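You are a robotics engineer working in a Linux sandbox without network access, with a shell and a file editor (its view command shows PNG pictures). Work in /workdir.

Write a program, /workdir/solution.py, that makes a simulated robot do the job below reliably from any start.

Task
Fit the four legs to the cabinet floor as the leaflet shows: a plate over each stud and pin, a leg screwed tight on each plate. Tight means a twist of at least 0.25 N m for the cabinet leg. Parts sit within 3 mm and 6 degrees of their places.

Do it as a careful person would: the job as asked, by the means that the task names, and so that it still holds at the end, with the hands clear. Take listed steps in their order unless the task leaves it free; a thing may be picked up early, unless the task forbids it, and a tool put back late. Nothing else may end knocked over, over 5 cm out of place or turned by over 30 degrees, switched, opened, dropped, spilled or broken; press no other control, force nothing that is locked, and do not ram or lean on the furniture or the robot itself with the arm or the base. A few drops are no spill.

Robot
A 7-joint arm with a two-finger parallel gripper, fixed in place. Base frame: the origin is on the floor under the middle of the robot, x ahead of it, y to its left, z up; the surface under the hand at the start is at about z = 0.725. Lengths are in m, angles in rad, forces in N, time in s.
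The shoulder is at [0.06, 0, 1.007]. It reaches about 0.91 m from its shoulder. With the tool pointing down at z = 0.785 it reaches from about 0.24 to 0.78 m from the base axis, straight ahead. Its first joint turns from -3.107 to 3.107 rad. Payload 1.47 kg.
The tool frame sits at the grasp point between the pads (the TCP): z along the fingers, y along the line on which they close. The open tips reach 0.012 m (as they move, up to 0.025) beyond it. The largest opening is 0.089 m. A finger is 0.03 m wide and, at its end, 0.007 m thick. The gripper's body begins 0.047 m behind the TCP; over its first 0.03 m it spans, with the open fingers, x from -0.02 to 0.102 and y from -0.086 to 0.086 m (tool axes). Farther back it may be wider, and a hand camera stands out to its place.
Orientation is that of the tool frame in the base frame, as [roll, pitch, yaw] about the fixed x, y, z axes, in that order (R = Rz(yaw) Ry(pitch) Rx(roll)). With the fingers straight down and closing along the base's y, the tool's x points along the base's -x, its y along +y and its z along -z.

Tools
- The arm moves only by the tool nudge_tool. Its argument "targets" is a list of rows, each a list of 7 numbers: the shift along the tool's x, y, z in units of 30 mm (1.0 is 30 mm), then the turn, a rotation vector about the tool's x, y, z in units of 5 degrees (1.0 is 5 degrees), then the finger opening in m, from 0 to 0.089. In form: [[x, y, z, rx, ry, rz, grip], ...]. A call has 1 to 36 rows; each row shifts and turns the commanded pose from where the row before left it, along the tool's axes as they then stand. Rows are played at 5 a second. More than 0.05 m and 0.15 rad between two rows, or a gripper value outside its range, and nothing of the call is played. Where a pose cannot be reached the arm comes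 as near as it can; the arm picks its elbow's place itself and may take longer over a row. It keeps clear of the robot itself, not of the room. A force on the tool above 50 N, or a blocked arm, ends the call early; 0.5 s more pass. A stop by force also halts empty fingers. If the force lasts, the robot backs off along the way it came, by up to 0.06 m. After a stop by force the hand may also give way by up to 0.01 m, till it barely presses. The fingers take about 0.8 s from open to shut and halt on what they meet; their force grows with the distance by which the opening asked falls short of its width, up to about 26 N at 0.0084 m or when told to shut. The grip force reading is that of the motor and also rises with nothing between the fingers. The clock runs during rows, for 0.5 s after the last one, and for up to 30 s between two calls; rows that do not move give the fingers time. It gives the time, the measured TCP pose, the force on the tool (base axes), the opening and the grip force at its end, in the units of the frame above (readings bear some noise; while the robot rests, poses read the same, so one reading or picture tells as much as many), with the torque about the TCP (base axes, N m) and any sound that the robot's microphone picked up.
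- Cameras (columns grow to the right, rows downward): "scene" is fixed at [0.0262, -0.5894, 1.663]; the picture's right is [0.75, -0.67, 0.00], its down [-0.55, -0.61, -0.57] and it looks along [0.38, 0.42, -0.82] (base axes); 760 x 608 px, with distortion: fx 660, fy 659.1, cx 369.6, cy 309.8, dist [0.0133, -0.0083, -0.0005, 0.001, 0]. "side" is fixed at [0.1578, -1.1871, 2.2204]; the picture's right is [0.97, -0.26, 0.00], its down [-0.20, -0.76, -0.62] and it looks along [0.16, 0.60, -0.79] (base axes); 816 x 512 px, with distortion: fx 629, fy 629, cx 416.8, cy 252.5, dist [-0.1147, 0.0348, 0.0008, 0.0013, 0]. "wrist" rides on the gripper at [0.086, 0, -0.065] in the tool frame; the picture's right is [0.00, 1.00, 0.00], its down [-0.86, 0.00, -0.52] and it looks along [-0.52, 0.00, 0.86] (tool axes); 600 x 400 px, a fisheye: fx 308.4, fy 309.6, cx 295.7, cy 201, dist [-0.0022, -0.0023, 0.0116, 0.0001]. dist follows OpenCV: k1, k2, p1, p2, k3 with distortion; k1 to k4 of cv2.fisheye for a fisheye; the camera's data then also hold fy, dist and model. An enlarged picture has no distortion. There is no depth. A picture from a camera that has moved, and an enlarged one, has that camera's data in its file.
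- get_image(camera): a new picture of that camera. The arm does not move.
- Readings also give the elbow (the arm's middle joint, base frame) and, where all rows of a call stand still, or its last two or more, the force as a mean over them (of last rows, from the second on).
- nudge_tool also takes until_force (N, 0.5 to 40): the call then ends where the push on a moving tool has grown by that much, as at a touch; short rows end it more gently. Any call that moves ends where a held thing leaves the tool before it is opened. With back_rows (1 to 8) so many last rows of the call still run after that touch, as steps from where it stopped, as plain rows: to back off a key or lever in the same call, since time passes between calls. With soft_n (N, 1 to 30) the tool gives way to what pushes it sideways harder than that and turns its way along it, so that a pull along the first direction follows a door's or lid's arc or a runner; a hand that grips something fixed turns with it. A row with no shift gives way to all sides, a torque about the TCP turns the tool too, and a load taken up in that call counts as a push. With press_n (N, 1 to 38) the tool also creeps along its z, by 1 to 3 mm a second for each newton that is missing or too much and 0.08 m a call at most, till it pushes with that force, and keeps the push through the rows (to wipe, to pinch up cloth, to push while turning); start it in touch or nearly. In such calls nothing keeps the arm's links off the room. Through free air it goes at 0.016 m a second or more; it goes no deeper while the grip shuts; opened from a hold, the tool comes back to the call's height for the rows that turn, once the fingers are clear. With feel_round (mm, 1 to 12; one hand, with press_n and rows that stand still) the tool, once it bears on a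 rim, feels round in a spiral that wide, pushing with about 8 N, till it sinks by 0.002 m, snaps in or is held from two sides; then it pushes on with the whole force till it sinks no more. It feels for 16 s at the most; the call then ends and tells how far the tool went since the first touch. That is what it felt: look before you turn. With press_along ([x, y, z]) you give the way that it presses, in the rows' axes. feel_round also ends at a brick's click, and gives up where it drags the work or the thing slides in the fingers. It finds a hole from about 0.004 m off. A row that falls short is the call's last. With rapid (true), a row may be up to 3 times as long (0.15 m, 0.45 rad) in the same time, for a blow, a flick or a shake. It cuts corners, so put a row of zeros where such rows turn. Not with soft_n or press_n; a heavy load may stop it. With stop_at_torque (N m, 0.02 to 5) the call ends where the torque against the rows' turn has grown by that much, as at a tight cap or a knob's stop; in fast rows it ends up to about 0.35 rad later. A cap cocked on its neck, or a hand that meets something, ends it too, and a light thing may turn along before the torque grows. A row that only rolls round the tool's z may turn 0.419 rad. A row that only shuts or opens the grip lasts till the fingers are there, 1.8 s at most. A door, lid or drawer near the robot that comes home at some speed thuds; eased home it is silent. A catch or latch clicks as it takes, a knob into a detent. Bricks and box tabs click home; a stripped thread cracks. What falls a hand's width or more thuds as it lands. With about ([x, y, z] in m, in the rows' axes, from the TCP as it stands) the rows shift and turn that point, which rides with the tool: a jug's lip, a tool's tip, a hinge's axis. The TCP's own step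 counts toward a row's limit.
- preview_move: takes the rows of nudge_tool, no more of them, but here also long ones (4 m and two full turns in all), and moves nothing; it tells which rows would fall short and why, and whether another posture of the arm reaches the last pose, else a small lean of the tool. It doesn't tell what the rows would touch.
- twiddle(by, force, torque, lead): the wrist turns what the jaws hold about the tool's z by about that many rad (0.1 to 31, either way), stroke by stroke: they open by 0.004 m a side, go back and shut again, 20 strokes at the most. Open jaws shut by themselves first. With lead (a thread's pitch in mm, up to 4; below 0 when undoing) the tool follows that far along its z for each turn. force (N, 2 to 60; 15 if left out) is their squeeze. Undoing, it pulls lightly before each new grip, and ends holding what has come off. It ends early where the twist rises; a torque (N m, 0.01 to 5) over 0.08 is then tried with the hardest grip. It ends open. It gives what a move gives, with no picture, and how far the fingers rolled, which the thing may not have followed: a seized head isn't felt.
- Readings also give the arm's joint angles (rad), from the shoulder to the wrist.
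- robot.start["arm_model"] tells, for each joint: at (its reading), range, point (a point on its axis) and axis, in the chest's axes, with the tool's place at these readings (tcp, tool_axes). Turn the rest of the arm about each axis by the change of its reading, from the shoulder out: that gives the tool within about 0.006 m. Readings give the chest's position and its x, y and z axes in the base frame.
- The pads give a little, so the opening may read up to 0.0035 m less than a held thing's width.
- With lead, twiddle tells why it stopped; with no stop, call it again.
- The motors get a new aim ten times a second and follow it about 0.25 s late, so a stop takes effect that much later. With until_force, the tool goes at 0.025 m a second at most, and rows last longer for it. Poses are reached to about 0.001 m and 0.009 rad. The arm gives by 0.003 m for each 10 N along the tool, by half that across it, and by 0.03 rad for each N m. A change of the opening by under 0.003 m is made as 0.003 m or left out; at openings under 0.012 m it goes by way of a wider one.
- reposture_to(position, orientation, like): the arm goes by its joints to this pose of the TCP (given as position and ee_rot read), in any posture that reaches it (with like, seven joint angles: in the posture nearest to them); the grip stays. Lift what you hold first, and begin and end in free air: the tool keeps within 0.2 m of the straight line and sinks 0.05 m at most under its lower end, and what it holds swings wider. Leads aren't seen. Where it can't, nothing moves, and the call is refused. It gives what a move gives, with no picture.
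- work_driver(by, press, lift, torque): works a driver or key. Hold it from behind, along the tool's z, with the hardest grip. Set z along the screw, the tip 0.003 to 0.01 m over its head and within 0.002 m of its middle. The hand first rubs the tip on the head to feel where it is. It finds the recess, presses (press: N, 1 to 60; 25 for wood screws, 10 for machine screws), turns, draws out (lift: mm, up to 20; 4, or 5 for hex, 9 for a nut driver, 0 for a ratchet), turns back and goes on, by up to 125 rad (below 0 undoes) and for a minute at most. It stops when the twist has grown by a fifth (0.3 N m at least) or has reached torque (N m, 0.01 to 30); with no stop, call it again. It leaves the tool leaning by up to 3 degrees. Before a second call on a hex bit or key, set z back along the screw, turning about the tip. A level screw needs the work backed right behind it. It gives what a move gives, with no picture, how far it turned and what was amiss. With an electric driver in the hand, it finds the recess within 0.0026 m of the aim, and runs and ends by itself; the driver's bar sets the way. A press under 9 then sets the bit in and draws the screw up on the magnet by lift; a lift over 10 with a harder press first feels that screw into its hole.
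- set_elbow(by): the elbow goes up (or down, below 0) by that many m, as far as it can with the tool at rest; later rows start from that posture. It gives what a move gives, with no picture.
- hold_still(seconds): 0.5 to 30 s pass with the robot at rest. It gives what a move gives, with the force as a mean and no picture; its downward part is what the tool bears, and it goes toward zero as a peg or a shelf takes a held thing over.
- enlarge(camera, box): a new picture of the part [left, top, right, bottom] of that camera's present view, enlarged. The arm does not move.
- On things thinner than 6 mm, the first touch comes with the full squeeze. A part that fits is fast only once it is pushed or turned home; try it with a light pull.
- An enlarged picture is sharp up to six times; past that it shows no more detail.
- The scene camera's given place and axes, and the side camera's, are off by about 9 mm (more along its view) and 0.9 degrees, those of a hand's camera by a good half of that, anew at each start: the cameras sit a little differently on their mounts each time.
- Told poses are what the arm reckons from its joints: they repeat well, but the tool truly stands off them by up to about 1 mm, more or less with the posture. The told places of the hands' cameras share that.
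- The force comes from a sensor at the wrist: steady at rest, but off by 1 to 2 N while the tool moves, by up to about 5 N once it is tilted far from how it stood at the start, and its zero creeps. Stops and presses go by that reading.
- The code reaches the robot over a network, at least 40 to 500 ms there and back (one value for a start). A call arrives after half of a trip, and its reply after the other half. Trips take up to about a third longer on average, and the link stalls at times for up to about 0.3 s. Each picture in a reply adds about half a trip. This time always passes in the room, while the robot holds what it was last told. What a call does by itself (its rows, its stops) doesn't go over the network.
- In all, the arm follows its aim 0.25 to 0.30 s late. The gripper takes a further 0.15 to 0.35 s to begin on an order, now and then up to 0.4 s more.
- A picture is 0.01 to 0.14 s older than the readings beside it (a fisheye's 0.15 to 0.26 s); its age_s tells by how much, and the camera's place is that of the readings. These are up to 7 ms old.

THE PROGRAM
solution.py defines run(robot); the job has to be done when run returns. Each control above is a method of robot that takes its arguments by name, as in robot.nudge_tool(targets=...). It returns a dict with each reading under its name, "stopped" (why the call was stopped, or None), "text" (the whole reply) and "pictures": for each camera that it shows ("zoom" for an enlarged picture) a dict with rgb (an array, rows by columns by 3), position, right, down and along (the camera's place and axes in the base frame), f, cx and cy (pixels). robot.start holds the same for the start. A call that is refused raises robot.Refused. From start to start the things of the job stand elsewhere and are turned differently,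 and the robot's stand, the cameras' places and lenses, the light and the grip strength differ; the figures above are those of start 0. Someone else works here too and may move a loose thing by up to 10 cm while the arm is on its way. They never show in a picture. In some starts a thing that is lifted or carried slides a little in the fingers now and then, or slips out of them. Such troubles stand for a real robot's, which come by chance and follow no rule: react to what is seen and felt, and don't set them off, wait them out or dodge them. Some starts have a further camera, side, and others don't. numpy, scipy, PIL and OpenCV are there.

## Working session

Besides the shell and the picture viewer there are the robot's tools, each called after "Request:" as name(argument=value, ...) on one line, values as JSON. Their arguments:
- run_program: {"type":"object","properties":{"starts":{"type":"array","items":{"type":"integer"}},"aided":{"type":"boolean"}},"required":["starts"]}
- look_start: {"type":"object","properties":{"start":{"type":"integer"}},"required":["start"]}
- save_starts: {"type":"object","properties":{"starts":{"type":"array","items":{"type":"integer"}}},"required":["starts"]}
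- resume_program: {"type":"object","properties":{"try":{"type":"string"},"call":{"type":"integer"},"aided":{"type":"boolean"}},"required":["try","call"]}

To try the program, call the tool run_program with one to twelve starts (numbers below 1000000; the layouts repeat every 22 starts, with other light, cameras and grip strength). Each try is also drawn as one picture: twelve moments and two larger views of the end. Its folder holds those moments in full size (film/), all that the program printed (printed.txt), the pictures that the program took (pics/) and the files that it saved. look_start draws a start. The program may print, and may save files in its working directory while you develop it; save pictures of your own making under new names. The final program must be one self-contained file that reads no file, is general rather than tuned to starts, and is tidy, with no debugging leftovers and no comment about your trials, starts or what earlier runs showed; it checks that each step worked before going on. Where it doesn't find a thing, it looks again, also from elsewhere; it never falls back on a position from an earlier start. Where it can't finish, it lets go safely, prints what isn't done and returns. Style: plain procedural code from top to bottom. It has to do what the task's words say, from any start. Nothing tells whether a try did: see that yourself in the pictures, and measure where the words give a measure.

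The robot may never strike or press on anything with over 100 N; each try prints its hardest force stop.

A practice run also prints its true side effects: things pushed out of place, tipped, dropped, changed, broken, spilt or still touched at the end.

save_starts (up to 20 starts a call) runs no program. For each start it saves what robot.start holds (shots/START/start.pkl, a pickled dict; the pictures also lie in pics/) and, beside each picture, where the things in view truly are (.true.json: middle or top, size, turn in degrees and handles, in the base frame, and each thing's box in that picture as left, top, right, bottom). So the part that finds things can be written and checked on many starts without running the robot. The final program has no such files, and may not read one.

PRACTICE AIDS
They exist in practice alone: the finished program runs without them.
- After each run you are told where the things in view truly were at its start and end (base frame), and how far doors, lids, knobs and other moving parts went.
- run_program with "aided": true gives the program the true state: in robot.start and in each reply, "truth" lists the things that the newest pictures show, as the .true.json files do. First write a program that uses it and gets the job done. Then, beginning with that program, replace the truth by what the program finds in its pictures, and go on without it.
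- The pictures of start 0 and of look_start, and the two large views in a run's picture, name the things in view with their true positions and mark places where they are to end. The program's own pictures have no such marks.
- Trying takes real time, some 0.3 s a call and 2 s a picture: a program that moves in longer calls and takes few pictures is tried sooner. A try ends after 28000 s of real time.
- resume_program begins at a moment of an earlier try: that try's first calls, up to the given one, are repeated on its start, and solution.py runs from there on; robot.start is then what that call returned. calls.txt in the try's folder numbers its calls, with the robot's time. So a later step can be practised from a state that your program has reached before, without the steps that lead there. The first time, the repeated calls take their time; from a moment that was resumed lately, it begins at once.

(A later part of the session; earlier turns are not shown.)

Request:
run_program(starts=[20,21,102,110,111,112,113,114,115,116,117,118])

```text
start 20: the program ran to its end; ended at 1226 s after 348 calls; force stops 0; side effects: none; picture: runs/024_start20/film.png
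truly, at the start (base frame, m): cabinet floor panel middle [0.558, 0.097, 0.747], turned -91.0 degrees; leg plate middle [0.75, 0.409, 0.731], turned -32.0 degrees; leg plate middle [0.362, 0.332, 0.731], turned 10.0 degrees; leg plate middle [0.362, -0.107, 0.731], turned 14.0 degrees; leg plate middle [0.677, -0.27, 0.731], turned -129.0 degrees; cabinet leg middle [0.466, 0.51, 0.749], turned 141.0 degrees; cabinet leg middle [0.345, -0.3, 0.749], turned -171.0 degrees; cabinet leg middle [0.478, -0.326, 0.749], turned -42.0 degrees; cabinet leg middle [0.354, 0.249, 0.749], turned -1.0 degrees
truly, at the end (base frame, m): cabinet floor panel middle [0.557, 0.096, 0.747], turned -91.0 degrees; leg plate middle [0.631, 0.301, 0.749], turned 89.0 degrees; leg plate middle [0.487, 0.302, 0.749], turned 89.0 degrees; leg plate middle [0.483, -0.109, 0.749], turned -90.0 degrees; leg plate middle [0.627, -0.11, 0.749], turned -91.0 degrees; cabinet leg middle [0.631, 0.285, 0.805], turned -114.0 degrees; cabinet leg middle [0.483, -0.093, 0.805], turned 1.0 degrees; cabinet leg middle [0.627, -0.095, 0.805], turned -48.0 degrees; cabinet leg middle [0.487, 0.287, 0.805], turned 47.0 degrees; leaflet middle [0.827, 0.07, 0.858], turned -85.0 degrees
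A plate is fitted at corner 4.
A plate is fitted at corner 1.
A plate is fitted at corner 2.
Trouble: a plate slipped out of the fingers.
A plate is fitted at corner 3.
A leg is fitted at corner 1.
A leg is fitted at corner 2.
Trouble: the fingers missed the leg.
A leg is fitted at corner 4.
A leg is fitted at corner 3.
All four legs are fitted and tight.

start 21: the program ran to its end; ended at 1055 s after 327 calls; force stops 0; side effects: none; picture: runs/024_start21/film.png
truly, at the start (base frame, m): cabinet floor panel middle [0.606, -0.037, 0.747], turned -89.0 degrees; leg plate middle [0.385, 0.037, 0.731], turned -84.0 degrees; leg plate middle [0.455, 0.351, 0.731], turned 132.0 degrees; leg plate middle [0.365, -0.344, 0.731], turned -79.0 degrees; leg plate middle [0.629, -0.354, 0.731], turned -49.0 degrees; cabinet leg middle [0.634, 0.325, 0.749], turned -32.0 degrees; cabinet leg middle [0.52, -0.375, 0.749], turned 156.0 degrees; cabinet leg middle [0.551, -0.481, 0.749], turned -34.0 degrees; cabinet leg middle [0.578, 0.45, 0.749], turned -28.0 degrees
truly, at the end (base frame, m): cabinet floor panel middle [0.603, -0.038, 0.747], turned -89.0 degrees; leg plate middle [0.529, 0.166, 0.749], turned 91.0 degrees; leg plate middle [0.673, 0.168, 0.749], turned 91.0 degrees; leg plate middle [0.677, -0.244, 0.749], turned -90.0 degrees; leg plate middle [0.534, -0.244, 0.749], turned -89.0 degrees; cabinet leg middle [0.673, 0.152, 0.805], turned -92.0 degrees; cabinet leg middle [0.533, -0.229, 0.805], turned -157.0 degrees; cabinet leg middle [0.677, -0.228, 0.805], turned 65.0 degrees; cabinet leg middle [0.529, 0.151, 0.805], turned -89.0 degrees
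A plate is fitted at corner 4.
A plate is fitted at corner 1.
A plate is fitted at corner 3.
Trouble: the fingers missed the plate.
A plate is fitted at corner 2.
A leg is fitted at corner 4.
A leg is fitted at corner 2.
A leg is fitted at corner 3.
A leg is fitted at corner 1.
All four legs are fitted and tight.

start 102: the program ran to its end; ended at 1287 s after 391 calls; force stops 0; side effects: none; picture: runs/024_start102/film.png
truly, at the start (base frame, m): cabinet floor panel middle [0.472, 0.034, 0.747], turned -97.0 degrees; leg plate middle [0.535, 0.533, 0.731], turned -97.0 degrees; leg plate middle [0.654, 0.36, 0.731], turned 6.0 degrees; leg plate middle [0.367, -0.3, 0.731], turned 169.0 degrees; leg plate middle [0.599, -0.315, 0.731], turned -148.0 degrees; cabinet leg middle [0.388, 0.369, 0.749], turned 1.0 degrees; cabinet leg middle [0.474, -0.454, 0.749], turned 85.0 degrees; cabinet leg middle [0.736, -0.383, 0.749], turned 141.0 degrees; cabinet leg middle [0.427, 0.471, 0.749], turned -66.0 degrees
truly, at the end (base frame, m): cabinet floor panel middle [0.47, 0.033, 0.747], turned -97.0 degrees; leg plate middle [0.424, 0.246, 0.749], turned 83.0 degrees; leg plate middle [0.567, 0.228, 0.749], turned 83.0 degrees; leg plate middle [0.373, -0.162, 0.749], turned -97.0 degrees; leg plate middle [0.516, -0.18, 0.749], turned -97.0 degrees; cabinet leg middle [0.422, 0.231, 0.805], turned -18.0 degrees; cabinet leg middle [0.517, -0.164, 0.805], turned -122.0 degrees; cabinet leg middle [0.374, -0.146, 0.805], turned 65.0 degrees; cabinet leg middle [0.565, 0.212, 0.805], turned -120.0 degrees; leaflet middle [0.749, 0.076, 0.858], turned -91.0 degrees
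A plate is fitted at corner 4.
Trouble: the fingers missed the plate.
A plate is fitted at corner 3.
Trouble: a plate slipped out of the fingers.
Trouble: a plate slipped out of the fingers.
Trouble: a plate slipped out of the fingers.
A plate is fitted at corner 1.
A plate is fitted at corner 2.
A leg is fitted at corner 1.
A leg is fitted at corner 2.
A leg is fitted at corner 3.
A leg is fitted at corner 4.
All four legs are fitted and tight.

start 110: the program ran to its end; ended at 1081 s after 311 calls; force stops 0; side effects: none; picture: runs/024_start110/film.png
truly, at the start (base frame, m): cabinet floor panel middle [0.48, 0.01, 0.747], turned -90.0 degrees; leg plate middle [0.651, 0.293, 0.731], turned -1.0 degrees; leg plate middle [0.514, 0.366, 0.731], turned 56.0 degrees; leg plate middle [0.514, -0.316, 0.731], turned -122.0 degrees; leg plate middle [0.712, -0.262, 0.731], turned -133.0 degrees; cabinet leg middle [0.4, 0.436, 0.749], turned 103.0 degrees; cabinet leg middle [0.327, -0.408, 0.749], turned -129.0 degrees; cabinet leg middle [0.501, -0.499, 0.749], turned -101.0 degrees; cabinet leg middle [0.644, 0.422, 0.749], turned 162.0 degrees
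truly, at the end (base frame, m): cabinet floor panel middle [0.479, 0.009, 0.747], turned -90.0 degrees; leg plate middle [0.552, 0.214, 0.749], turned 90.0 degrees; leg plate middle [0.407, 0.214, 0.749], turned 90.0 degrees; leg plate middle [0.551, -0.196, 0.749], turned -90.0 degrees; leg plate middle [0.407, -0.196, 0.749], turned -90.0 degrees; cabinet leg middle [0.407, 0.199, 0.805], turned 93.0 degrees; cabinet leg middle [0.407, -0.181, 0.805], turned -53.0 degrees; cabinet leg middle [0.551, -0.181, 0.805], turned 48.0 degrees; cabinet leg middle [0.551, 0.199, 0.805], turned -118.0 degrees; leaflet middle [0.793, 0.023, 0.858], turned -88.0 degrees
A plate is fitted at corner 2.
A plate is fitted at corner 3.
A plate is fitted at corner 1.
A plate is fitted at corner 4.
A leg is fitted at corner 1.
A leg is fitted at corner 2.
A leg is fitted at corner 4.
A leg is fitted at corner 3.
All four legs are fitted and tight.

start 111: the program ran to its end; ended at 1170 s after 339 calls; force stops 0; side effects: none; picture: runs/024_start111/film.png
truly, at the start (base frame, m): cabinet floor panel middle [0.504, -0.025, 0.747], turned -91.0 degrees; leg plate middle [0.571, 0.29, 0.731], turned 96.0 degrees; leg plate middle [0.48, 0.277, 0.731], turned 7.0 degrees; leg plate middle [0.393, -0.335, 0.731], turned 108.0 degrees; leg plate middle [0.629, -0.402, 0.731], turned -38.0 degrees; cabinet leg middle [0.697, 0.403, 0.749], turned 49.0 degrees; cabinet leg middle [0.393, -0.492, 0.749], turned 121.0 degrees; cabinet leg middle [0.762, -0.405, 0.749], turned 123.0 degrees; cabinet leg middle [0.391, 0.337, 0.749], turned -123.0 degrees
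truly, at the end (base frame, m): cabinet floor panel middle [0.503, -0.027, 0.747], turned -91.0 degrees; leg plate middle [0.579, 0.177, 0.749], turned 89.0 degrees; leg plate middle [0.435, 0.18, 0.749], turned 89.0 degrees; leg plate middle [0.428, -0.232, 0.749], turned -91.0 degrees; leg plate middle [0.572, -0.233, 0.749], turned -91.0 degrees; cabinet leg middle [0.578, 0.162, 0.805], turned -92.0 degrees; cabinet leg middle [0.428, -0.216, 0.805], turned -113.0 degrees; cabinet leg middle [0.572, -0.218, 0.805], turned -98.0 degrees; cabinet leg middle [0.434, 0.164, 0.805], turned -67.0 degrees
A plate is fitted at corner 1.
A plate is fitted at corner 2.
Trouble: a plate slipped out of the fingers.
A plate is fitted at corner 4.
A plate is fitted at corner 3.
Trouble: a leg isn't where it was.
A leg is fitted at corner 1.
A leg is fitted at corner 2.
A leg is fitted at corner 3.
A leg is fitted at corner 4.
All four legs are fitted and tight.

start 112: the program ran to its end; ended at 1208 s after 397 calls; force stops 0; side effects: none; picture: runs/024_start112/film.png
truly, at the start (base frame, m): cabinet floor panel middle [0.52, 0.021, 0.747], turned -91.0 degrees; leg plate middle [0.706, 0.3, 0.731], turned -72.0 degrees; leg plate middle [0.382, 0.346, 0.731], turned -145.0 degrees; leg plate middle [0.493, -0.296, 0.731], turned -158.0 degrees; leg plate middle [0.718, -0.349, 0.731], turned 109.0 degrees; cabinet leg middle [0.538, 0.348, 0.749], turned -77.0 degrees; cabinet leg middle [0.599, -0.271, 0.749], turned 166.0 degrees; cabinet leg middle [0.4, -0.433, 0.749], turned 128.0 degrees; cabinet leg middle [0.707, 0.112, 0.749], turned -91.0 degrees
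truly, at the end (base frame, m): cabinet floor panel middle [0.519, 0.021, 0.747], turned -91.0 degrees; leg plate middle [0.595, 0.225, 0.749], turned 89.0 degrees; leg plate middle [0.45, 0.227, 0.749], turned 89.0 degrees; leg plate middle [0.445, -0.184, 0.749], turned -91.0 degrees; leg plate middle [0.589, -0.186, 0.749], turned -91.0 degrees; cabinet leg middle [0.45, 0.212, 0.805], turned -71.0 degrees; cabinet leg middle [0.589, -0.17, 0.805], turned 87.0 degrees; cabinet leg middle [0.445, -0.168, 0.805], turned -69.0 degrees; cabinet leg middle [0.594, 0.21, 0.805], turned -91.0 degrees
A plate is fitted at corner 4.
Trouble: the fingers missed the plate.
A plate is fitted at corner 1.
A plate is fitted at corner 2.
A plate is fitted at corner 3.
A leg is fitted at corner 3.
A leg is fitted at corner 2.
A leg is fitted at corner 1.
A leg is fitted at corner 4.
All four legs are fitted and tight.

start 113: the program ran to its end; ended at 1089 s after 313 calls; force stops 0; side effects: none; picture: runs/024_start113/film.png
truly, at the start (base frame, m): cabinet floor panel middle [0.487, -0.021, 0.747], turned -82.0 degrees; leg plate middle [0.7, 0.252, 0.731], turned 170.0 degrees; leg plate middle [0.429, 0.281, 0.731], turned -176.0 degrees; leg plate middle [0.385, -0.399, 0.731], turned 30.0 degrees; leg plate middle [0.575, -0.346, 0.731], turned -159.0 degrees; cabinet leg middle [0.433, 0.414, 0.749], turned 89.0 degrees; cabinet leg middle [0.555, -0.5, 0.749], turned -51.0 degrees; cabinet leg middle [0.729, -0.354, 0.749], turned 167.0 degrees; cabinet leg middle [0.57, 0.398, 0.749], turned 93.0 degrees
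truly, at the end (base frame, m): cabinet floor panel middle [0.485, -0.022, 0.747], turned -82.0 degrees; leg plate middle [0.386, 0.173, 0.749], turned 98.0 degrees; leg plate middle [0.529, 0.192, 0.749], turned 97.0 degrees; leg plate middle [0.441, -0.235, 0.749], turned -82.0 degrees; leg plate middle [0.583, -0.216, 0.749], turned -82.0 degrees; cabinet leg middle [0.388, 0.157, 0.805], turned -85.0 degrees; cabinet leg middle [0.439, -0.22, 0.805], turned 71.0 degrees; cabinet leg middle [0.581, -0.201, 0.805], turned 81.0 degrees; cabinet leg middle [0.531, 0.176, 0.805], turned -85.0 degrees; leaflet middle [0.784, -0.038, 0.858], turned -83.0 degrees
A plate is fitted at corner 2.
A plate is fitted at corner 3.
A plate is fitted at corner 1.
Trouble: a plate slipped out of the fingers.
A plate is fitted at corner 4.
A leg is fitted at corner 3.
A leg is fitted at corner 2.
A leg is fitted at corner 1.
A leg is fitted at corner 4.
All four legs are fitted and tight.

start 114: the program ran to its end; ended at 1204 s after 311 calls; force stops 0; side effects: none; picture: runs/024_start114/film.png
truly, at the start (base frame, m): cabinet floor panel middle [0.499, -0.014, 0.747], turned -92.0 degrees; leg plate middle [0.756, 0.158, 0.731], turned 9.0 degrees; leg plate middle [0.475, 0.429, 0.731], turned 156.0 degrees; leg plate middle [0.389, -0.328, 0.731], turned 61.0 degrees; leg plate middle [0.501, -0.35, 0.731], turned -172.0 degrees; cabinet leg middle [0.495, 0.296, 0.749], turned -163.0 degrees; cabinet leg middle [0.465, -0.462, 0.749], turned 107.0 degrees; cabinet leg middle [0.7, -0.466, 0.749], turned 159.0 degrees; cabinet leg middle [0.603, 0.342, 0.749], turned -84.0 degrees
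truly, at the end (base frame, m): cabinet floor panel middle [0.498, -0.013, 0.747], turned -92.0 degrees; leg plate middle [0.576, 0.19, 0.749], turned 88.0 degrees; leg plate middle [0.432, 0.195, 0.749], turned 88.0 degrees; leg plate middle [0.42, -0.217, 0.749], turned -92.0 degrees; leg plate middle [0.564, -0.221, 0.749], turned -92.0 degrees; cabinet leg middle [0.431, 0.179, 0.805], turned 87.0 degrees; cabinet leg middle [0.564, -0.205, 0.805], turned 23.0 degrees; cabinet leg middle [0.42, -0.201, 0.805], turned -142.0 degrees; cabinet leg middle [0.575, 0.175, 0.805], turned -73.0 degrees
A plate is fitted at corner 4.
A plate is fitted at corner 3.
A plate is fitted at corner 2.
A plate is fitted at corner 1.
A leg is fitted at corner 1.
A leg is fitted at corner 2.
A leg is fitted at corner 3.
A leg is fitted at corner 4.
All four legs are fitted and tight.

start 115: the program ran to its end; ended at 1102 s after 308 calls; force stops 0; side effects: none; picture: runs/024_start115/film.png
truly, at the start (base frame, m): cabinet floor panel middle [0.561, -0.093, 0.747], turned 91.0 degrees; leg plate middle [0.524, 0.237, 0.731], turned -34.0 degrees; leg plate middle [0.389, 0.219, 0.731], turned -161.0 degrees; leg plate middle [0.41, -0.478, 0.731], turned -97.0 degrees; leg plate middle [0.644, -0.536, 0.731], turned -88.0 degrees; cabinet leg middle [0.45, 0.379, 0.749], turned 84.0 degrees; cabinet leg middle [0.528, -0.475, 0.749], turned 122.0 degrees; cabinet leg middle [0.373, -0.323, 0.749], turned -60.0 degrees; cabinet leg middle [0.579, 0.416, 0.749], turned 50.0 degrees
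truly, at the end (base frame, m): cabinet floor panel middle [0.56, -0.092, 0.747], turned 91.0 degrees; leg plate middle [0.484, 0.112, 0.749], turned 91.0 degrees; leg plate middle [0.628, 0.115, 0.749], turned 91.0 degrees; leg plate middle [0.492, -0.299, 0.749], turned -89.0 degrees; leg plate middle [0.637, -0.296, 0.749], turned -89.0 degrees; cabinet leg middle [0.484, 0.097, 0.805], turned -89.0 degrees; cabinet leg middle [0.636, -0.28, 0.805], turned -111.0 degrees; cabinet leg middle [0.492, -0.283, 0.805], turned -11.0 degrees; cabinet leg middle [0.628, 0.1, 0.805], turned -87.0 degrees; leaflet middle [0.851, -0.136, 0.858], turned -85.0 degrees
A plate is fitted at corner 1.
A plate is fitted at corner 2.
A plate is fitted at corner 4.
A plate is fitted at corner 3.
A leg is fitted at corner 4.
A leg is fitted at corner 3.
A leg is fitted at corner 1.
A leg is fitted at corner 2.
All four legs are fitted and tight.

start 116: the program ran to its end; ended at 1114 s after 338 calls; force stops 0; side effects: none; picture: runs/024_start116/film.png
truly, at the start (base frame, m): cabinet floor panel middle [0.514, 0.002, 0.747], turned -87.0 degrees; leg plate middle [0.502, 0.536, 0.731], turned 26.0 degrees; leg plate middle [0.419, 0.332, 0.731], turned 168.0 degrees; leg plate middle [0.457, -0.308, 0.731], turned -156.0 degrees; leg plate middle [0.616, -0.306, 0.731], turned 180.0 degrees; cabinet leg middle [0.617, 0.325, 0.749], turned 135.0 degrees; cabinet leg middle [0.54, -0.485, 0.749], turned -85.0 degrees; cabinet leg middle [0.668, -0.462, 0.749], turned -153.0 degrees; cabinet leg middle [0.655, 0.506, 0.749], turned -176.0 degrees
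truly, at the end (base frame, m): cabinet floor panel middle [0.512, 0.003, 0.747], turned -87.0 degrees; leg plate middle [0.575, 0.211, 0.749], turned 93.0 degrees; leg plate middle [0.431, 0.205, 0.749], turned 93.0 degrees; leg plate middle [0.45, -0.205, 0.749], turned -87.0 degrees; leg plate middle [0.594, -0.199, 0.749], turned -87.0 degrees; cabinet leg middle [0.575, 0.196, 0.805], turned -89.0 degrees; cabinet leg middle [0.449, -0.19, 0.805], turned 67.0 degrees; cabinet leg middle [0.593, -0.183, 0.805], turned -101.0 degrees; cabinet leg middle [0.431, 0.189, 0.805], turned -65.0 degrees
A plate is fitted at corner 4.
A plate is fitted at corner 3.
A plate is fitted at corner 1.
A plate is fitted at corner 2.
A leg is fitted at corner 2.
A leg is fitted at corner 3.
A leg is fitted at corner 4.
A leg is fitted at corner 1.
All four legs are fitted and tight.

start 117: the program ran to its end; ended at 1153 s after 325 calls; force stops 0; side effects: none; picture: runs/024_start117/film.png
truly, at the start (base frame, m): cabinet floor panel middle [0.523, 0.002, 0.747], turned -84.0 degrees; leg plate middle [0.452, 0.46, 0.731], turned -97.0 degrees; leg plate middle [0.553, 0.315, 0.731], turned 175.0 degrees; leg plate middle [0.326, -0.303, 0.731], turned 169.0 degrees; leg plate middle [0.665, -0.343, 0.731], turned -74.0 degrees; cabinet leg middle [0.312, 0.374, 0.749], turned -134.0 degrees; cabinet leg middle [0.438, -0.434, 0.749], turned 134.0 degrees; cabinet leg middle [0.532, -0.314, 0.749], turned 18.0 degrees; cabinet leg middle [0.557, 0.431, 0.749], turned -142.0 degrees
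truly, at the end (base frame, m): cabinet floor panel middle [0.521, 0.002, 0.747], turned -84.0 degrees; leg plate middle [0.427, 0.198, 0.749], turned 96.0 degrees; leg plate middle [0.57, 0.214, 0.749], turned 96.0 degrees; leg plate middle [0.473, -0.21, 0.749], turned -83.0 degrees; leg plate middle [0.616, -0.194, 0.749], turned -83.0 degrees; cabinet leg middle [0.429, 0.183, 0.805], turned 69.0 degrees; cabinet leg middle [0.614, -0.179, 0.805], turned -104.0 degrees; cabinet leg middle [0.471, -0.195, 0.805], turned -106.0 degrees; cabinet leg middle [0.572, 0.199, 0.805], turned 153.0 degrees; leaflet middle [0.81, -0.021, 0.858], turned -83.0 degrees
A plate is fitted at corner 2.
A plate is fitted at corner 3.
A plate is fitted at corner 4.
A plate is fitted at corner 1.
A leg is fitted at corner 4.
Trouble: a leg isn't where it was.
A leg is fitted at corner 1.
A leg is fitted at corner 2.
A leg is fitted at corner 3.
All four legs are fitted and tight.

start 118: the program ran to its end; ended at 1118 s after 302 calls; force stops 0; side effects: none; picture: runs/024_start118/film.png
truly, at the start (base frame, m): cabinet floor panel middle [0.539, 0.125, 0.747], turned -85.0 degrees; leg plate middle [0.401, 0.435, 0.731], turned -142.0 degrees; leg plate middle [0.35, 0.553, 0.731], turned 174.0 degrees; leg plate middle [0.323, -0.089, 0.731], turned 172.0 degrees; leg plate middle [0.709, -0.196, 0.731], turned 16.0 degrees; cabinet leg middle [0.463, 0.586, 0.749], turned -98.0 degrees; cabinet leg middle [0.713, -0.314, 0.749], turned -51.0 degrees; cabinet leg middle [0.526, -0.222, 0.749], turned 151.0 degrees; cabinet leg middle [0.569, 0.533, 0.749], turned 105.0 degrees
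truly, at the end (base frame, m): cabinet floor panel middle [0.536, 0.122, 0.747], turned -85.0 degrees; leg plate middle [0.446, 0.321, 0.749], turned 95.0 degrees; leg plate middle [0.59, 0.334, 0.749], turned 95.0 degrees; leg plate middle [0.482, -0.088, 0.749], turned -85.0 degrees; leg plate middle [0.626, -0.076, 0.749], turned -85.0 degrees; cabinet leg middle [0.447, 0.305, 0.805], turned 135.0 degrees; cabinet leg middle [0.624, -0.06, 0.805], turned -131.0 degrees; cabinet leg middle [0.48, -0.073, 0.805], turned -86.0 degrees; cabinet leg middle [0.591, 0.318, 0.805], turned 121.0 degrees
A plate is fitted at corner 1.
A plate is fitted at corner 3.
A plate is fitted at corner 4.
A plate is fitted at corner 2.
A leg is fitted at corner 4.
A leg is fitted at corner 2.
A leg is fitted at corner 3.
A leg is fitted at corner 1.
All four legs are fitted and tight.
```

```bash
cd /workdir; cat > /tmp/chk.py <<'E'
import numpy as np
D={20:((.557,.096,-91),[(.631,.301,89),(.487,.302,89),(.483,-.109,-90),(.627,-.11,-91)],[(.631,.285),(.483,-.093),(.627,-.095),(.487,.287)]),
21:((.603,-.038,-89),[(.529,.166,91),(.673,.168,91),(.677,-.244,-90),(.534,-.244,-89)],[(.673,.152),(.533,-.229),(.677,-.228),(.529,.151)]),
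102:((.47,.033,-97),[(.424,.246,83),(.567,.228,83),(.373,-.162,-97),(.516,-.18,-97)],[(.422,.231),(.517,-.164),(.374,-.146),(.565,.212)]),
110:((.479,.009,-90),[(.552,.214,90),(.407,.214,90),(.551,-.196,-90),(.407,-.196,-90)],[(.407,.199),(.407,-.181),(.551,-.181),(.551,.199)]),
111:((.503,-.027,-91),[(.579,.177,89),(.435,.18,89),(.428,-.232,-91),(.572,-.233,-91)],[(.578,.162),(.428,-.216),(.572,-.218),(.434,.164)]),
112:((.519,.021,-91),[(.595,.225,89),(.45,.227,89),(.445,-.184,-91),(.589,-.186,-91)],[(.45,.212),(.589,-.17),(.445,-.168),(.594,.21)]),
113:((.485,-.022,-82),[(.386,.173,98),(.529,.192,97),(.441,-.235,-82),(.583,-.216,-82)],[(.388,.157),(.439,-.22),(.581,-.201),(.531,.176)]),
114:((.498,-.013,-92),[(.576,.19,88),(.432,.195,88),(.42,-.217,-92),(.564,-.221,-92)],[(.431,.179),(.564,-.205),(.42,-.201),(.575,.175)]),
115:((.56,-.092,91),[(.484,.112,91),(.628,.115,91),(.492,-.299,-89),(.637,-.296,-89)],[(.484,.097),(.636,-.28),(.492,-.283),(.628,.1)]),
116:((.512,.003,-87),[(.575,.211,93),(.431,.205,93),(.45,-.205,-87),(.594,-.199,-87)],[(.575,.196),(.449,-.19),(.593,-.183),(.431,.189)]),
117:((.521,.002,-84),[(.427,.198,96),(.57,.214,96),(.473,-.21,-83),(.616,-.194,-83)],[(.429,.183),(.614,-.179),(.471,-.195),(.572,.199)]),
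118:((.536,.122,-85),[(.446,.321,95),(.59,.334,95),(.482,-.088,-85),(.626,-.076,-85)],[(.447,.305),(.624,-.06),(.48,-.073),(.591,.318)])}
for s,((x,y,a),P,L) in D.items():
    best=None
    for b in np.radians(a+np.linspace(-.5,.5,21)):
        R=np.array([[np.cos(b),-np.sin(b)],[np.sin(b),np.cos(b)]])
        e=[np.linalg.norm(np.abs((np.array(p[:2])-(x,y))@R)-(u,.072)) for Q,u in((P,.2055),(L,.19)) for p in Q]
        if best is None or max(e)<best: best=max(e)
    print(s,'worst %.1f mm'%(best*1000),'turn',max(abs((p[2]-a+90)%180-90) for p in P))
E
python /tmp/chk.py; ls runs/024_start102 runs/024_start102/film; head -3 runs/024_start102/calls.txt; grep -c twiddle runs/024_start*/calls.txt | tr '\n' ' '
```

```text
20 worst 0.3 mm turn 1
21 worst 1.2 mm turn 1
102 worst 0.7 mm turn 0
110 worst 0.7 mm turn 0
111 worst 0.8 mm turn 0
112 worst 1.2 mm turn 0
113 worst 0.9 mm turn 1
114 worst 0.7 mm turn 0
115 worst 0.6 mm turn 0
116 worst 0.8 mm turn 0
117 worst 0.8 mm turn 1
118 worst 1.0 mm turn 0
runs/024_start102:
calls.txt
film
film.png
pics
printed.txt
solution.py

runs/024_start102/film:
00_0s.png
01_33s.png
02_79s.png
03_110s.png
04_146s.png
05_188s.png
06_296s.png
07_378s.png
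08_472s.png
09_667s.png
10_1062s.png
11_1287s.png
1 5.5 s nudge_tool
2 5.7 s get_image
3 8.4 s nudge_tool
runs/024_start102/calls.txt:12 runs/024_start110/calls.txt:12 runs/024_start111/calls.txt:12 runs/024_start112/calls.txt:12 runs/024_start113/calls.txt:12 runs/024_start114/calls.txt:12 runs/024_start115/calls.txt:12 runs/024_start116/calls.txt:12 runs/024_start117/calls.txt:12 runs/024_start118/calls.txt:12 runs/024_start20/calls.txt:12 runs/024_start21/calls.txt:12 
```

View /workdir/runs/024_start102/film.png

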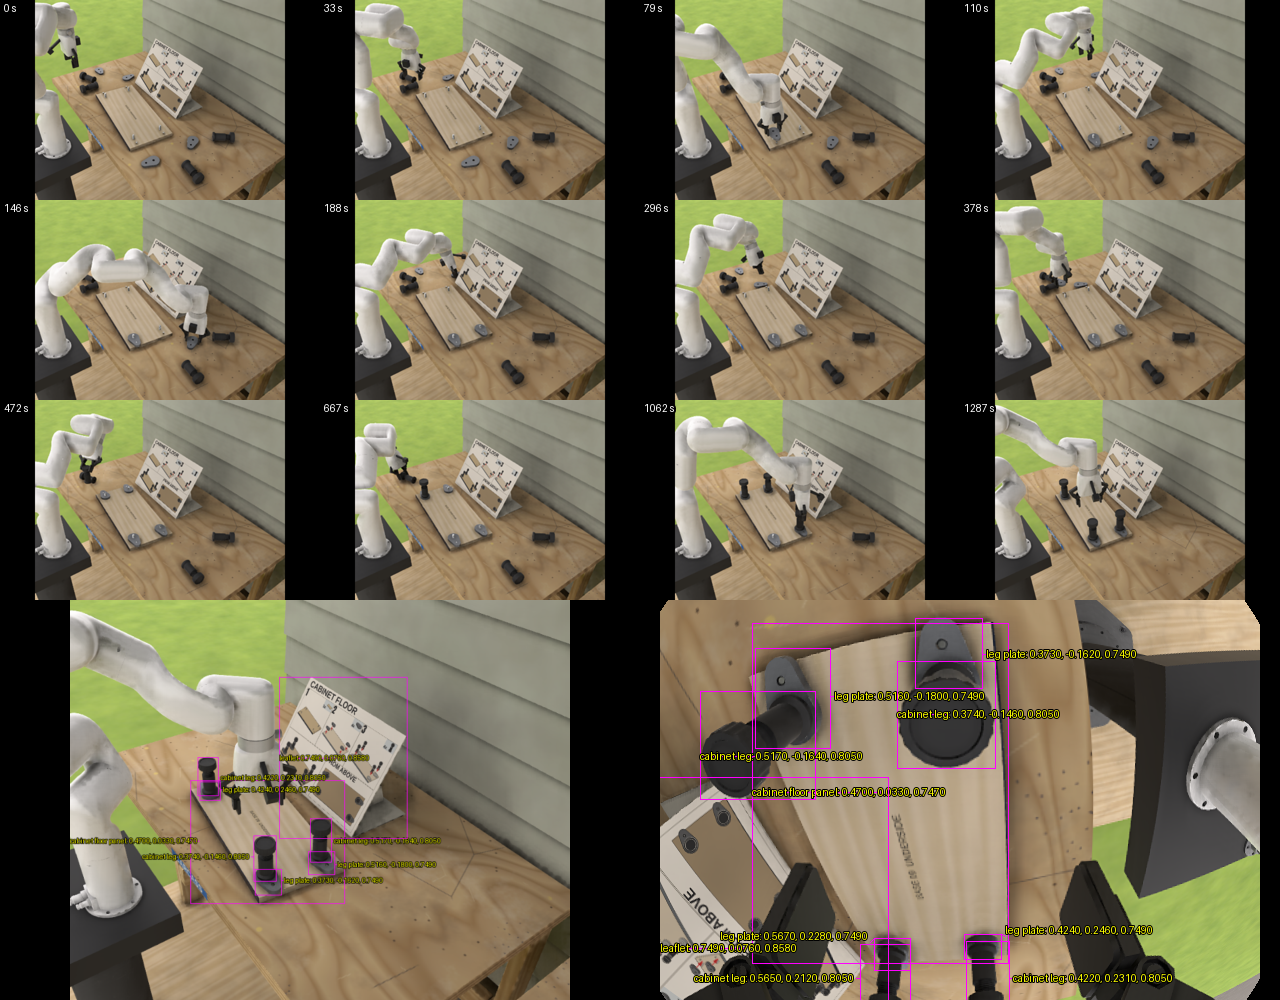

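```bash
cd /workdir/runs/024_start102; awk '$1>=88 && $1<=185{printf "%s:%s%s ",$1,substr($4,1,3),($4=="nudge_tool"?"":"@"int($2))}' calls.txt; echo; ls pics | grep png | sed -n 22,62p | tr '\n' ' '
```

```text
88:nud 89:nud 90:nud 91:nud 92:nud 93:get@201 94:nud 95:get@204 96:nud 97:get@207 98:nud 99:get@210 100:nud 101:set@230 102:get@231 103:nud 104:nud 105:nud 106:nud 107:nud 108:nud 109:nud 110:nud 111:nud 112:nud 113:set@254 114:get@254 115:nud 116:get@257 117:nud 118:get@260 119:nud 120:get@264 121:nud 122:get@279 123:nud 124:nud 125:nud 126:nud 127:nud 128:nud 129:nud 130:set@295 131:nud 132:nud 133:nud 134:nud 135:get@305 136:nud 137:get@308 138:nud 139:get@311 140:nud 141:get@314 142:nud 143:get@334 144:nud 145:nud 146:nud 147:nud 148:nud 149:nud 150:nud 151:enl@346 152:nud 153:nud 154:nud 155:nud 156:nud 157:nud 158:get@360 159:nud 160:nud 161:nud 162:nud 163:nud 164:nud 165:nud 166:nud 167:set@380 168:enl@380 169:nud 170:enl@383 171:nud 172:nud 173:nud 174:nud 175:nud 176:nud 177:nud 178:enl@398 179:nud 180:nud 181:get@411 182:nud 183:nud 184:nud 185:nud 
074_wrist.png 077_wrist.png 086_zoom.png 088_zoom.png 099_zoom.png 102_wrist.png 116_wrist.png 118_wrist.png 120_wrist.png 122_wrist.png 126_wrist.png 139_wrist.png 142_wrist.png 144_wrist.png 146_wrist.png 149_wrist.png 163_wrist.png 165_wrist.png 168_wrist.png 170_wrist.png 173_wrist.png 181_zoom.png 189_wrist.png 200_zoom.png 202_zoom.png 211_zoom.png 214_wrist.png 225_zoom.png 227_zoom.png 235_zoom.png 237_wrist.png 246_zoom.png 253_wrist.png 262_zoom.png 264_zoom.png 281_zoom.png 283_wrist.png 293_zoom.png 300_wrist.png 309_zoom.png 311_zoom.png 
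```

```bash
cd /workdir/runs/024_start102; python - <<'E'
from PIL import Image, ImageDraw
names=['102','116','118','126','139','142','149','163','173']
o=Image.new('RGB',(1350,900))
for i,n in enumerate(names):
    im=Image.open(f'pics/{n}_wrist.png').convert('RGB').resize((450,300)); ImageDraw.Draw(im).text((4,4),n,fill='red'); o.paste(im,(i%3*450,i//3*300))
o.save('/workdir/view/s102.png')
E
```

```text
(no output)
```

View /workdir/view/s102.png

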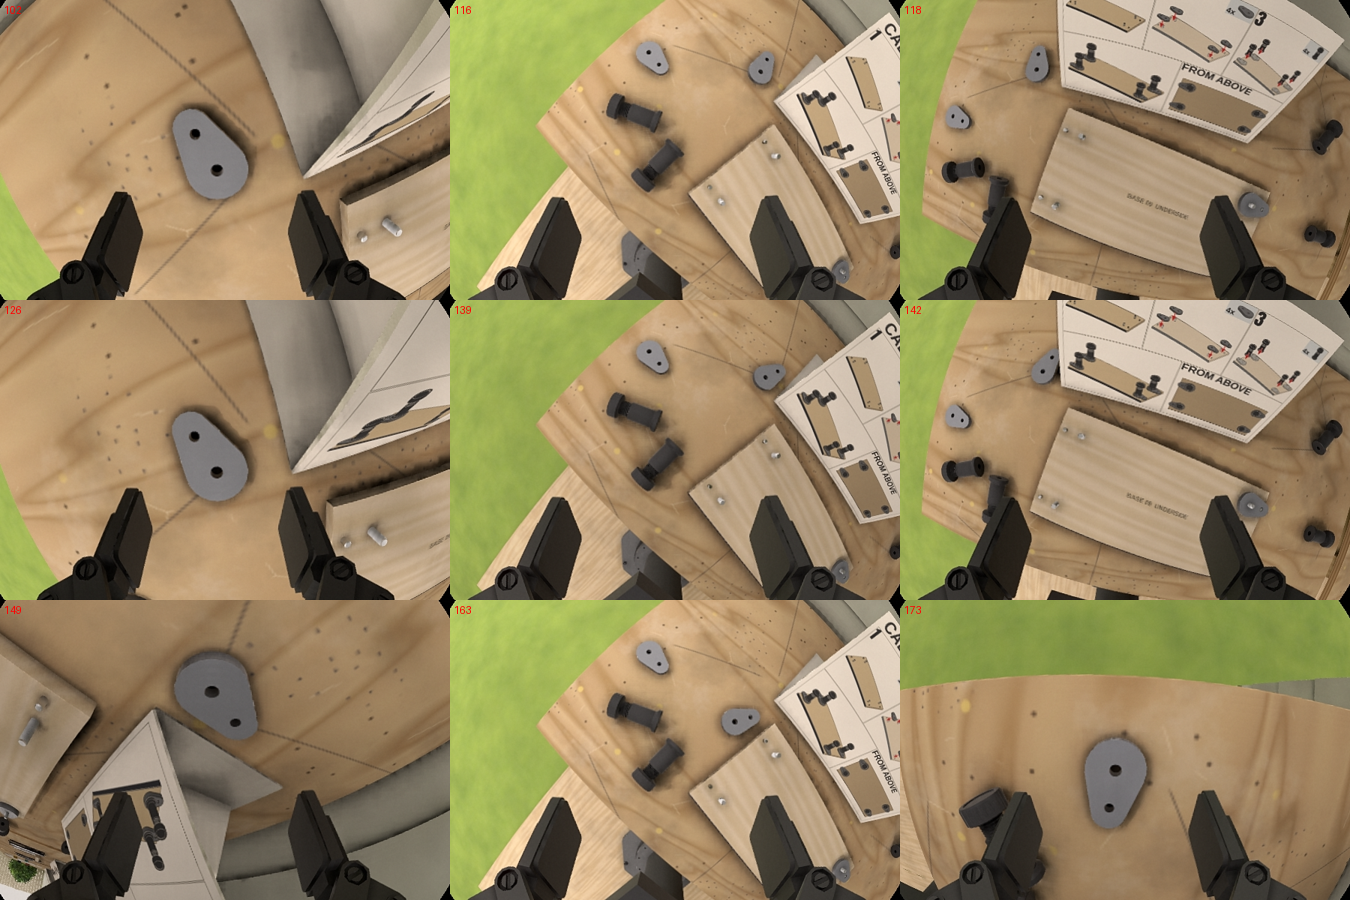

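```bash
cd /workdir/runs; for d in 01[0-8]_* 02[01]_* 024_*; do n=$(grep -c "slipped out" $d/printed.txt 2>/dev/null); [ "${n:-0}" -gt 0 ] && echo -n "$d:$n "; done; echo; for d in 020_* 021_*; do grep -B40 "slipped out" $d/notes.txt | awk -v d=$d '/next_move/{m=$0} /^  #/{p2=p;p=$0} /slipped out/{sub(/.*costs/,"costs",m); print d, $0; print "     ", m; print "     ", substr(p,1,170)}'; done | cut -c1-190
```

```text
010_start11:1 010_start4:3 012_start35:2 014_start18:1 016_start27:1 016_start31:1 017_start23:2 017_start25:1 017_start40:2 018_start40:4 020_start70:1 020_start73:2 020_start76:2 021_start77:2 021_start78:1 021_start83:3 024_start102:3 024_start111:1 024_start113:1 024_start20:1 
020_start70 [92 454s] PRINT Trouble: a plate slipped out of the fingers.
      costs 0.8 1.1 w0.054 o0.078 z[  -0.    0. -100.] cpu0.6
        #92 nudge_t target=36 t=168.7 p=[0.7308, 0.1596, 0.8107] F=[-0.1, 0.9, -0.3] o=0.0 q=[0.1, 1.0, 0.2, 1.0, -0.2, 1.1, -2.5] stopped in row 4: the held thing left the too
020_start73 [88 450s] PRINT Trouble: a plate slipped out of the fingers.
      costs 0.2 1.0 w0.054 o0.078 z[  -0.    0. -100.] cpu0.8
        #88 nudge_t target=3 t=186.3 p=[0.3422, -0.3053, 0.8106] F=[0.2, 0.0, -0.1] o=0.0416 q=[-0.8, 0.1, -0.0, 2.4, 0.0, 0.6, -0.6] stopped in row 3: the held thing left the 
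020_start73 [109 548s] PRINT Trouble: a plate slipped out of the fingers.
      costs 0.1 1.1 w0.054 o0.078 z[  -0.    0. -100.] cpu0.5
        #109 nudge_t target=20 t=228.6 p=[0.4391, -0.267, 0.8114] F=[0.3, -0.2, -0.6] o=0.032 q=[-0.5, 0.2, -0.1, 2.3, 0.0, 0.7, -1.8] stopped in row 15: the held thing left th
020_start76 [69 384s] PRINT Trouble: a plate slipped out of the fingers.
      costs 0.3 1.0 w0.054 o0.078 z[  -0.   -0. -100.] cpu0.8
        #69 nudge_t target=3 t=154.7 p=[0.3545, 0.2786, 0.8094] F=[-0.3, 0.2, 0.0] o=0.0 q=[-0.3, 0.1, 1.0, 2.5, -0.2, 0.6, 1.2] stopped in row 3: the held thing left the tool;
020_start76 [130 670s] PRINT Trouble: a plate slipped out of the fingers.
      costs 0.2 1.2 w0.054 o0.078 z[  -0.    0. -100.] cpu0.5
        #130 nudge_t target=36 t=279.6 p=[0.4794, -0.3443, 0.8116] F=[-0.5, 0.3, -0.2] o=0.0063 q=[-0.8, 0.4, 0.1, 1.9, -0.1, 0.8, 0.4] stopped in row 18: the held thing left t
021_start77 [222 1059s] PRINT Trouble: a leg slipped out of the fingers.
      costs 0.1 2.1 w0.05 o0.074 z[   0.   -0. -100.] cpu1.0
        #222 nudge_t target=3 t=598.0 p=[0.4856, 0.5044, 0.8799] F=[0.6, -0.5, -0.6] o=0.0357 q=[0.8, 0.7, 0.1, 1.2, -0.1, 1.2, -1.2] stopped in row 3: the held thing left the 
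021_start77 [311 1869s] PRINT Trouble: a leg slipped out of the fingers.
      costs 1.1 0.5 w0.035 o0.059 z[  3.5   0.6 -99.9] cpu1.8
        #311 nudge_t target=3 t=1020.9 p=[0.5089, -0.5174, 0.8195] F=[0.4, -0.2, -1.4] o=0.0225 q=[-0.7, 0.9, -0.3, 1.1, 0.3, 1.1, 2.0] stopped in row 3: the held thing left th
021_start78 [110 401s] PRINT Trouble: a plate slipped out of the fingers.
      costs 2.5 2.3 w0.054 o0.078 z[ 71.3 -33.6 -61.6] cpu1.3
        #110 nudge_t target=16,until_=3 t=211.7 p=[0.6472, -0.1751, 0.7813] F=[1.6, 0.6, 0.4] o=0.0289 q=[-0.5, 0.7, 0.3, 2.2, 0.3, -0.7, -0.4] stopped in row 1: the held thing
021_start83 [53 218s] PRINT Trouble: a plate slipped out of the fingers.
      costs 0.1 0.8 w0.054 o0.078 z[   0.   -0. -100.] cpu0.8
        #53 nudge_t target=2 t=110.6 p=[0.4635, 0.2097, 0.8121] F=[0.2, 0.1, -0.1] o=0.0068 q=[0.8, 0.2, -0.3, 2.3, 0.1, 0.7, 1.9] stopped in row 2: the held thing left the too
021_start83 [227 999s] PRINT Trouble: a leg slipped out of the fingers.
      costs 0.1 1.1 w0.05 o0.074 z[  -0.    0. -100.] cpu1.5
        #227 nudge_t target=3 t=547.9 p=[0.5681, 0.4122, 0.88] F=[-0.1, 0.5, 0.0] o=0.0376 q=[0.6, 0.7, 0.1, 1.3, -0.1, 1.2, 1.2] stopped in row 3: the held thing left the tool
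021_start83 [305 1477s] PRINT Trouble: a leg slipped out of the fingers.
      costs 0.2 1.7 w0.05 o0.074 z[  -0.    0. -100.] cpu1.0
        #305 nudge_t target=10 t=801.3 p=[0.4376, 0.3668, 0.8811] F=[-0.3, 0.6, 0.1] o=0.0296 q=[0.8, 0.3, 0.0, 1.9, -0.0, 0.9, 1.3] stopped in row 6: the held thing left the t
```

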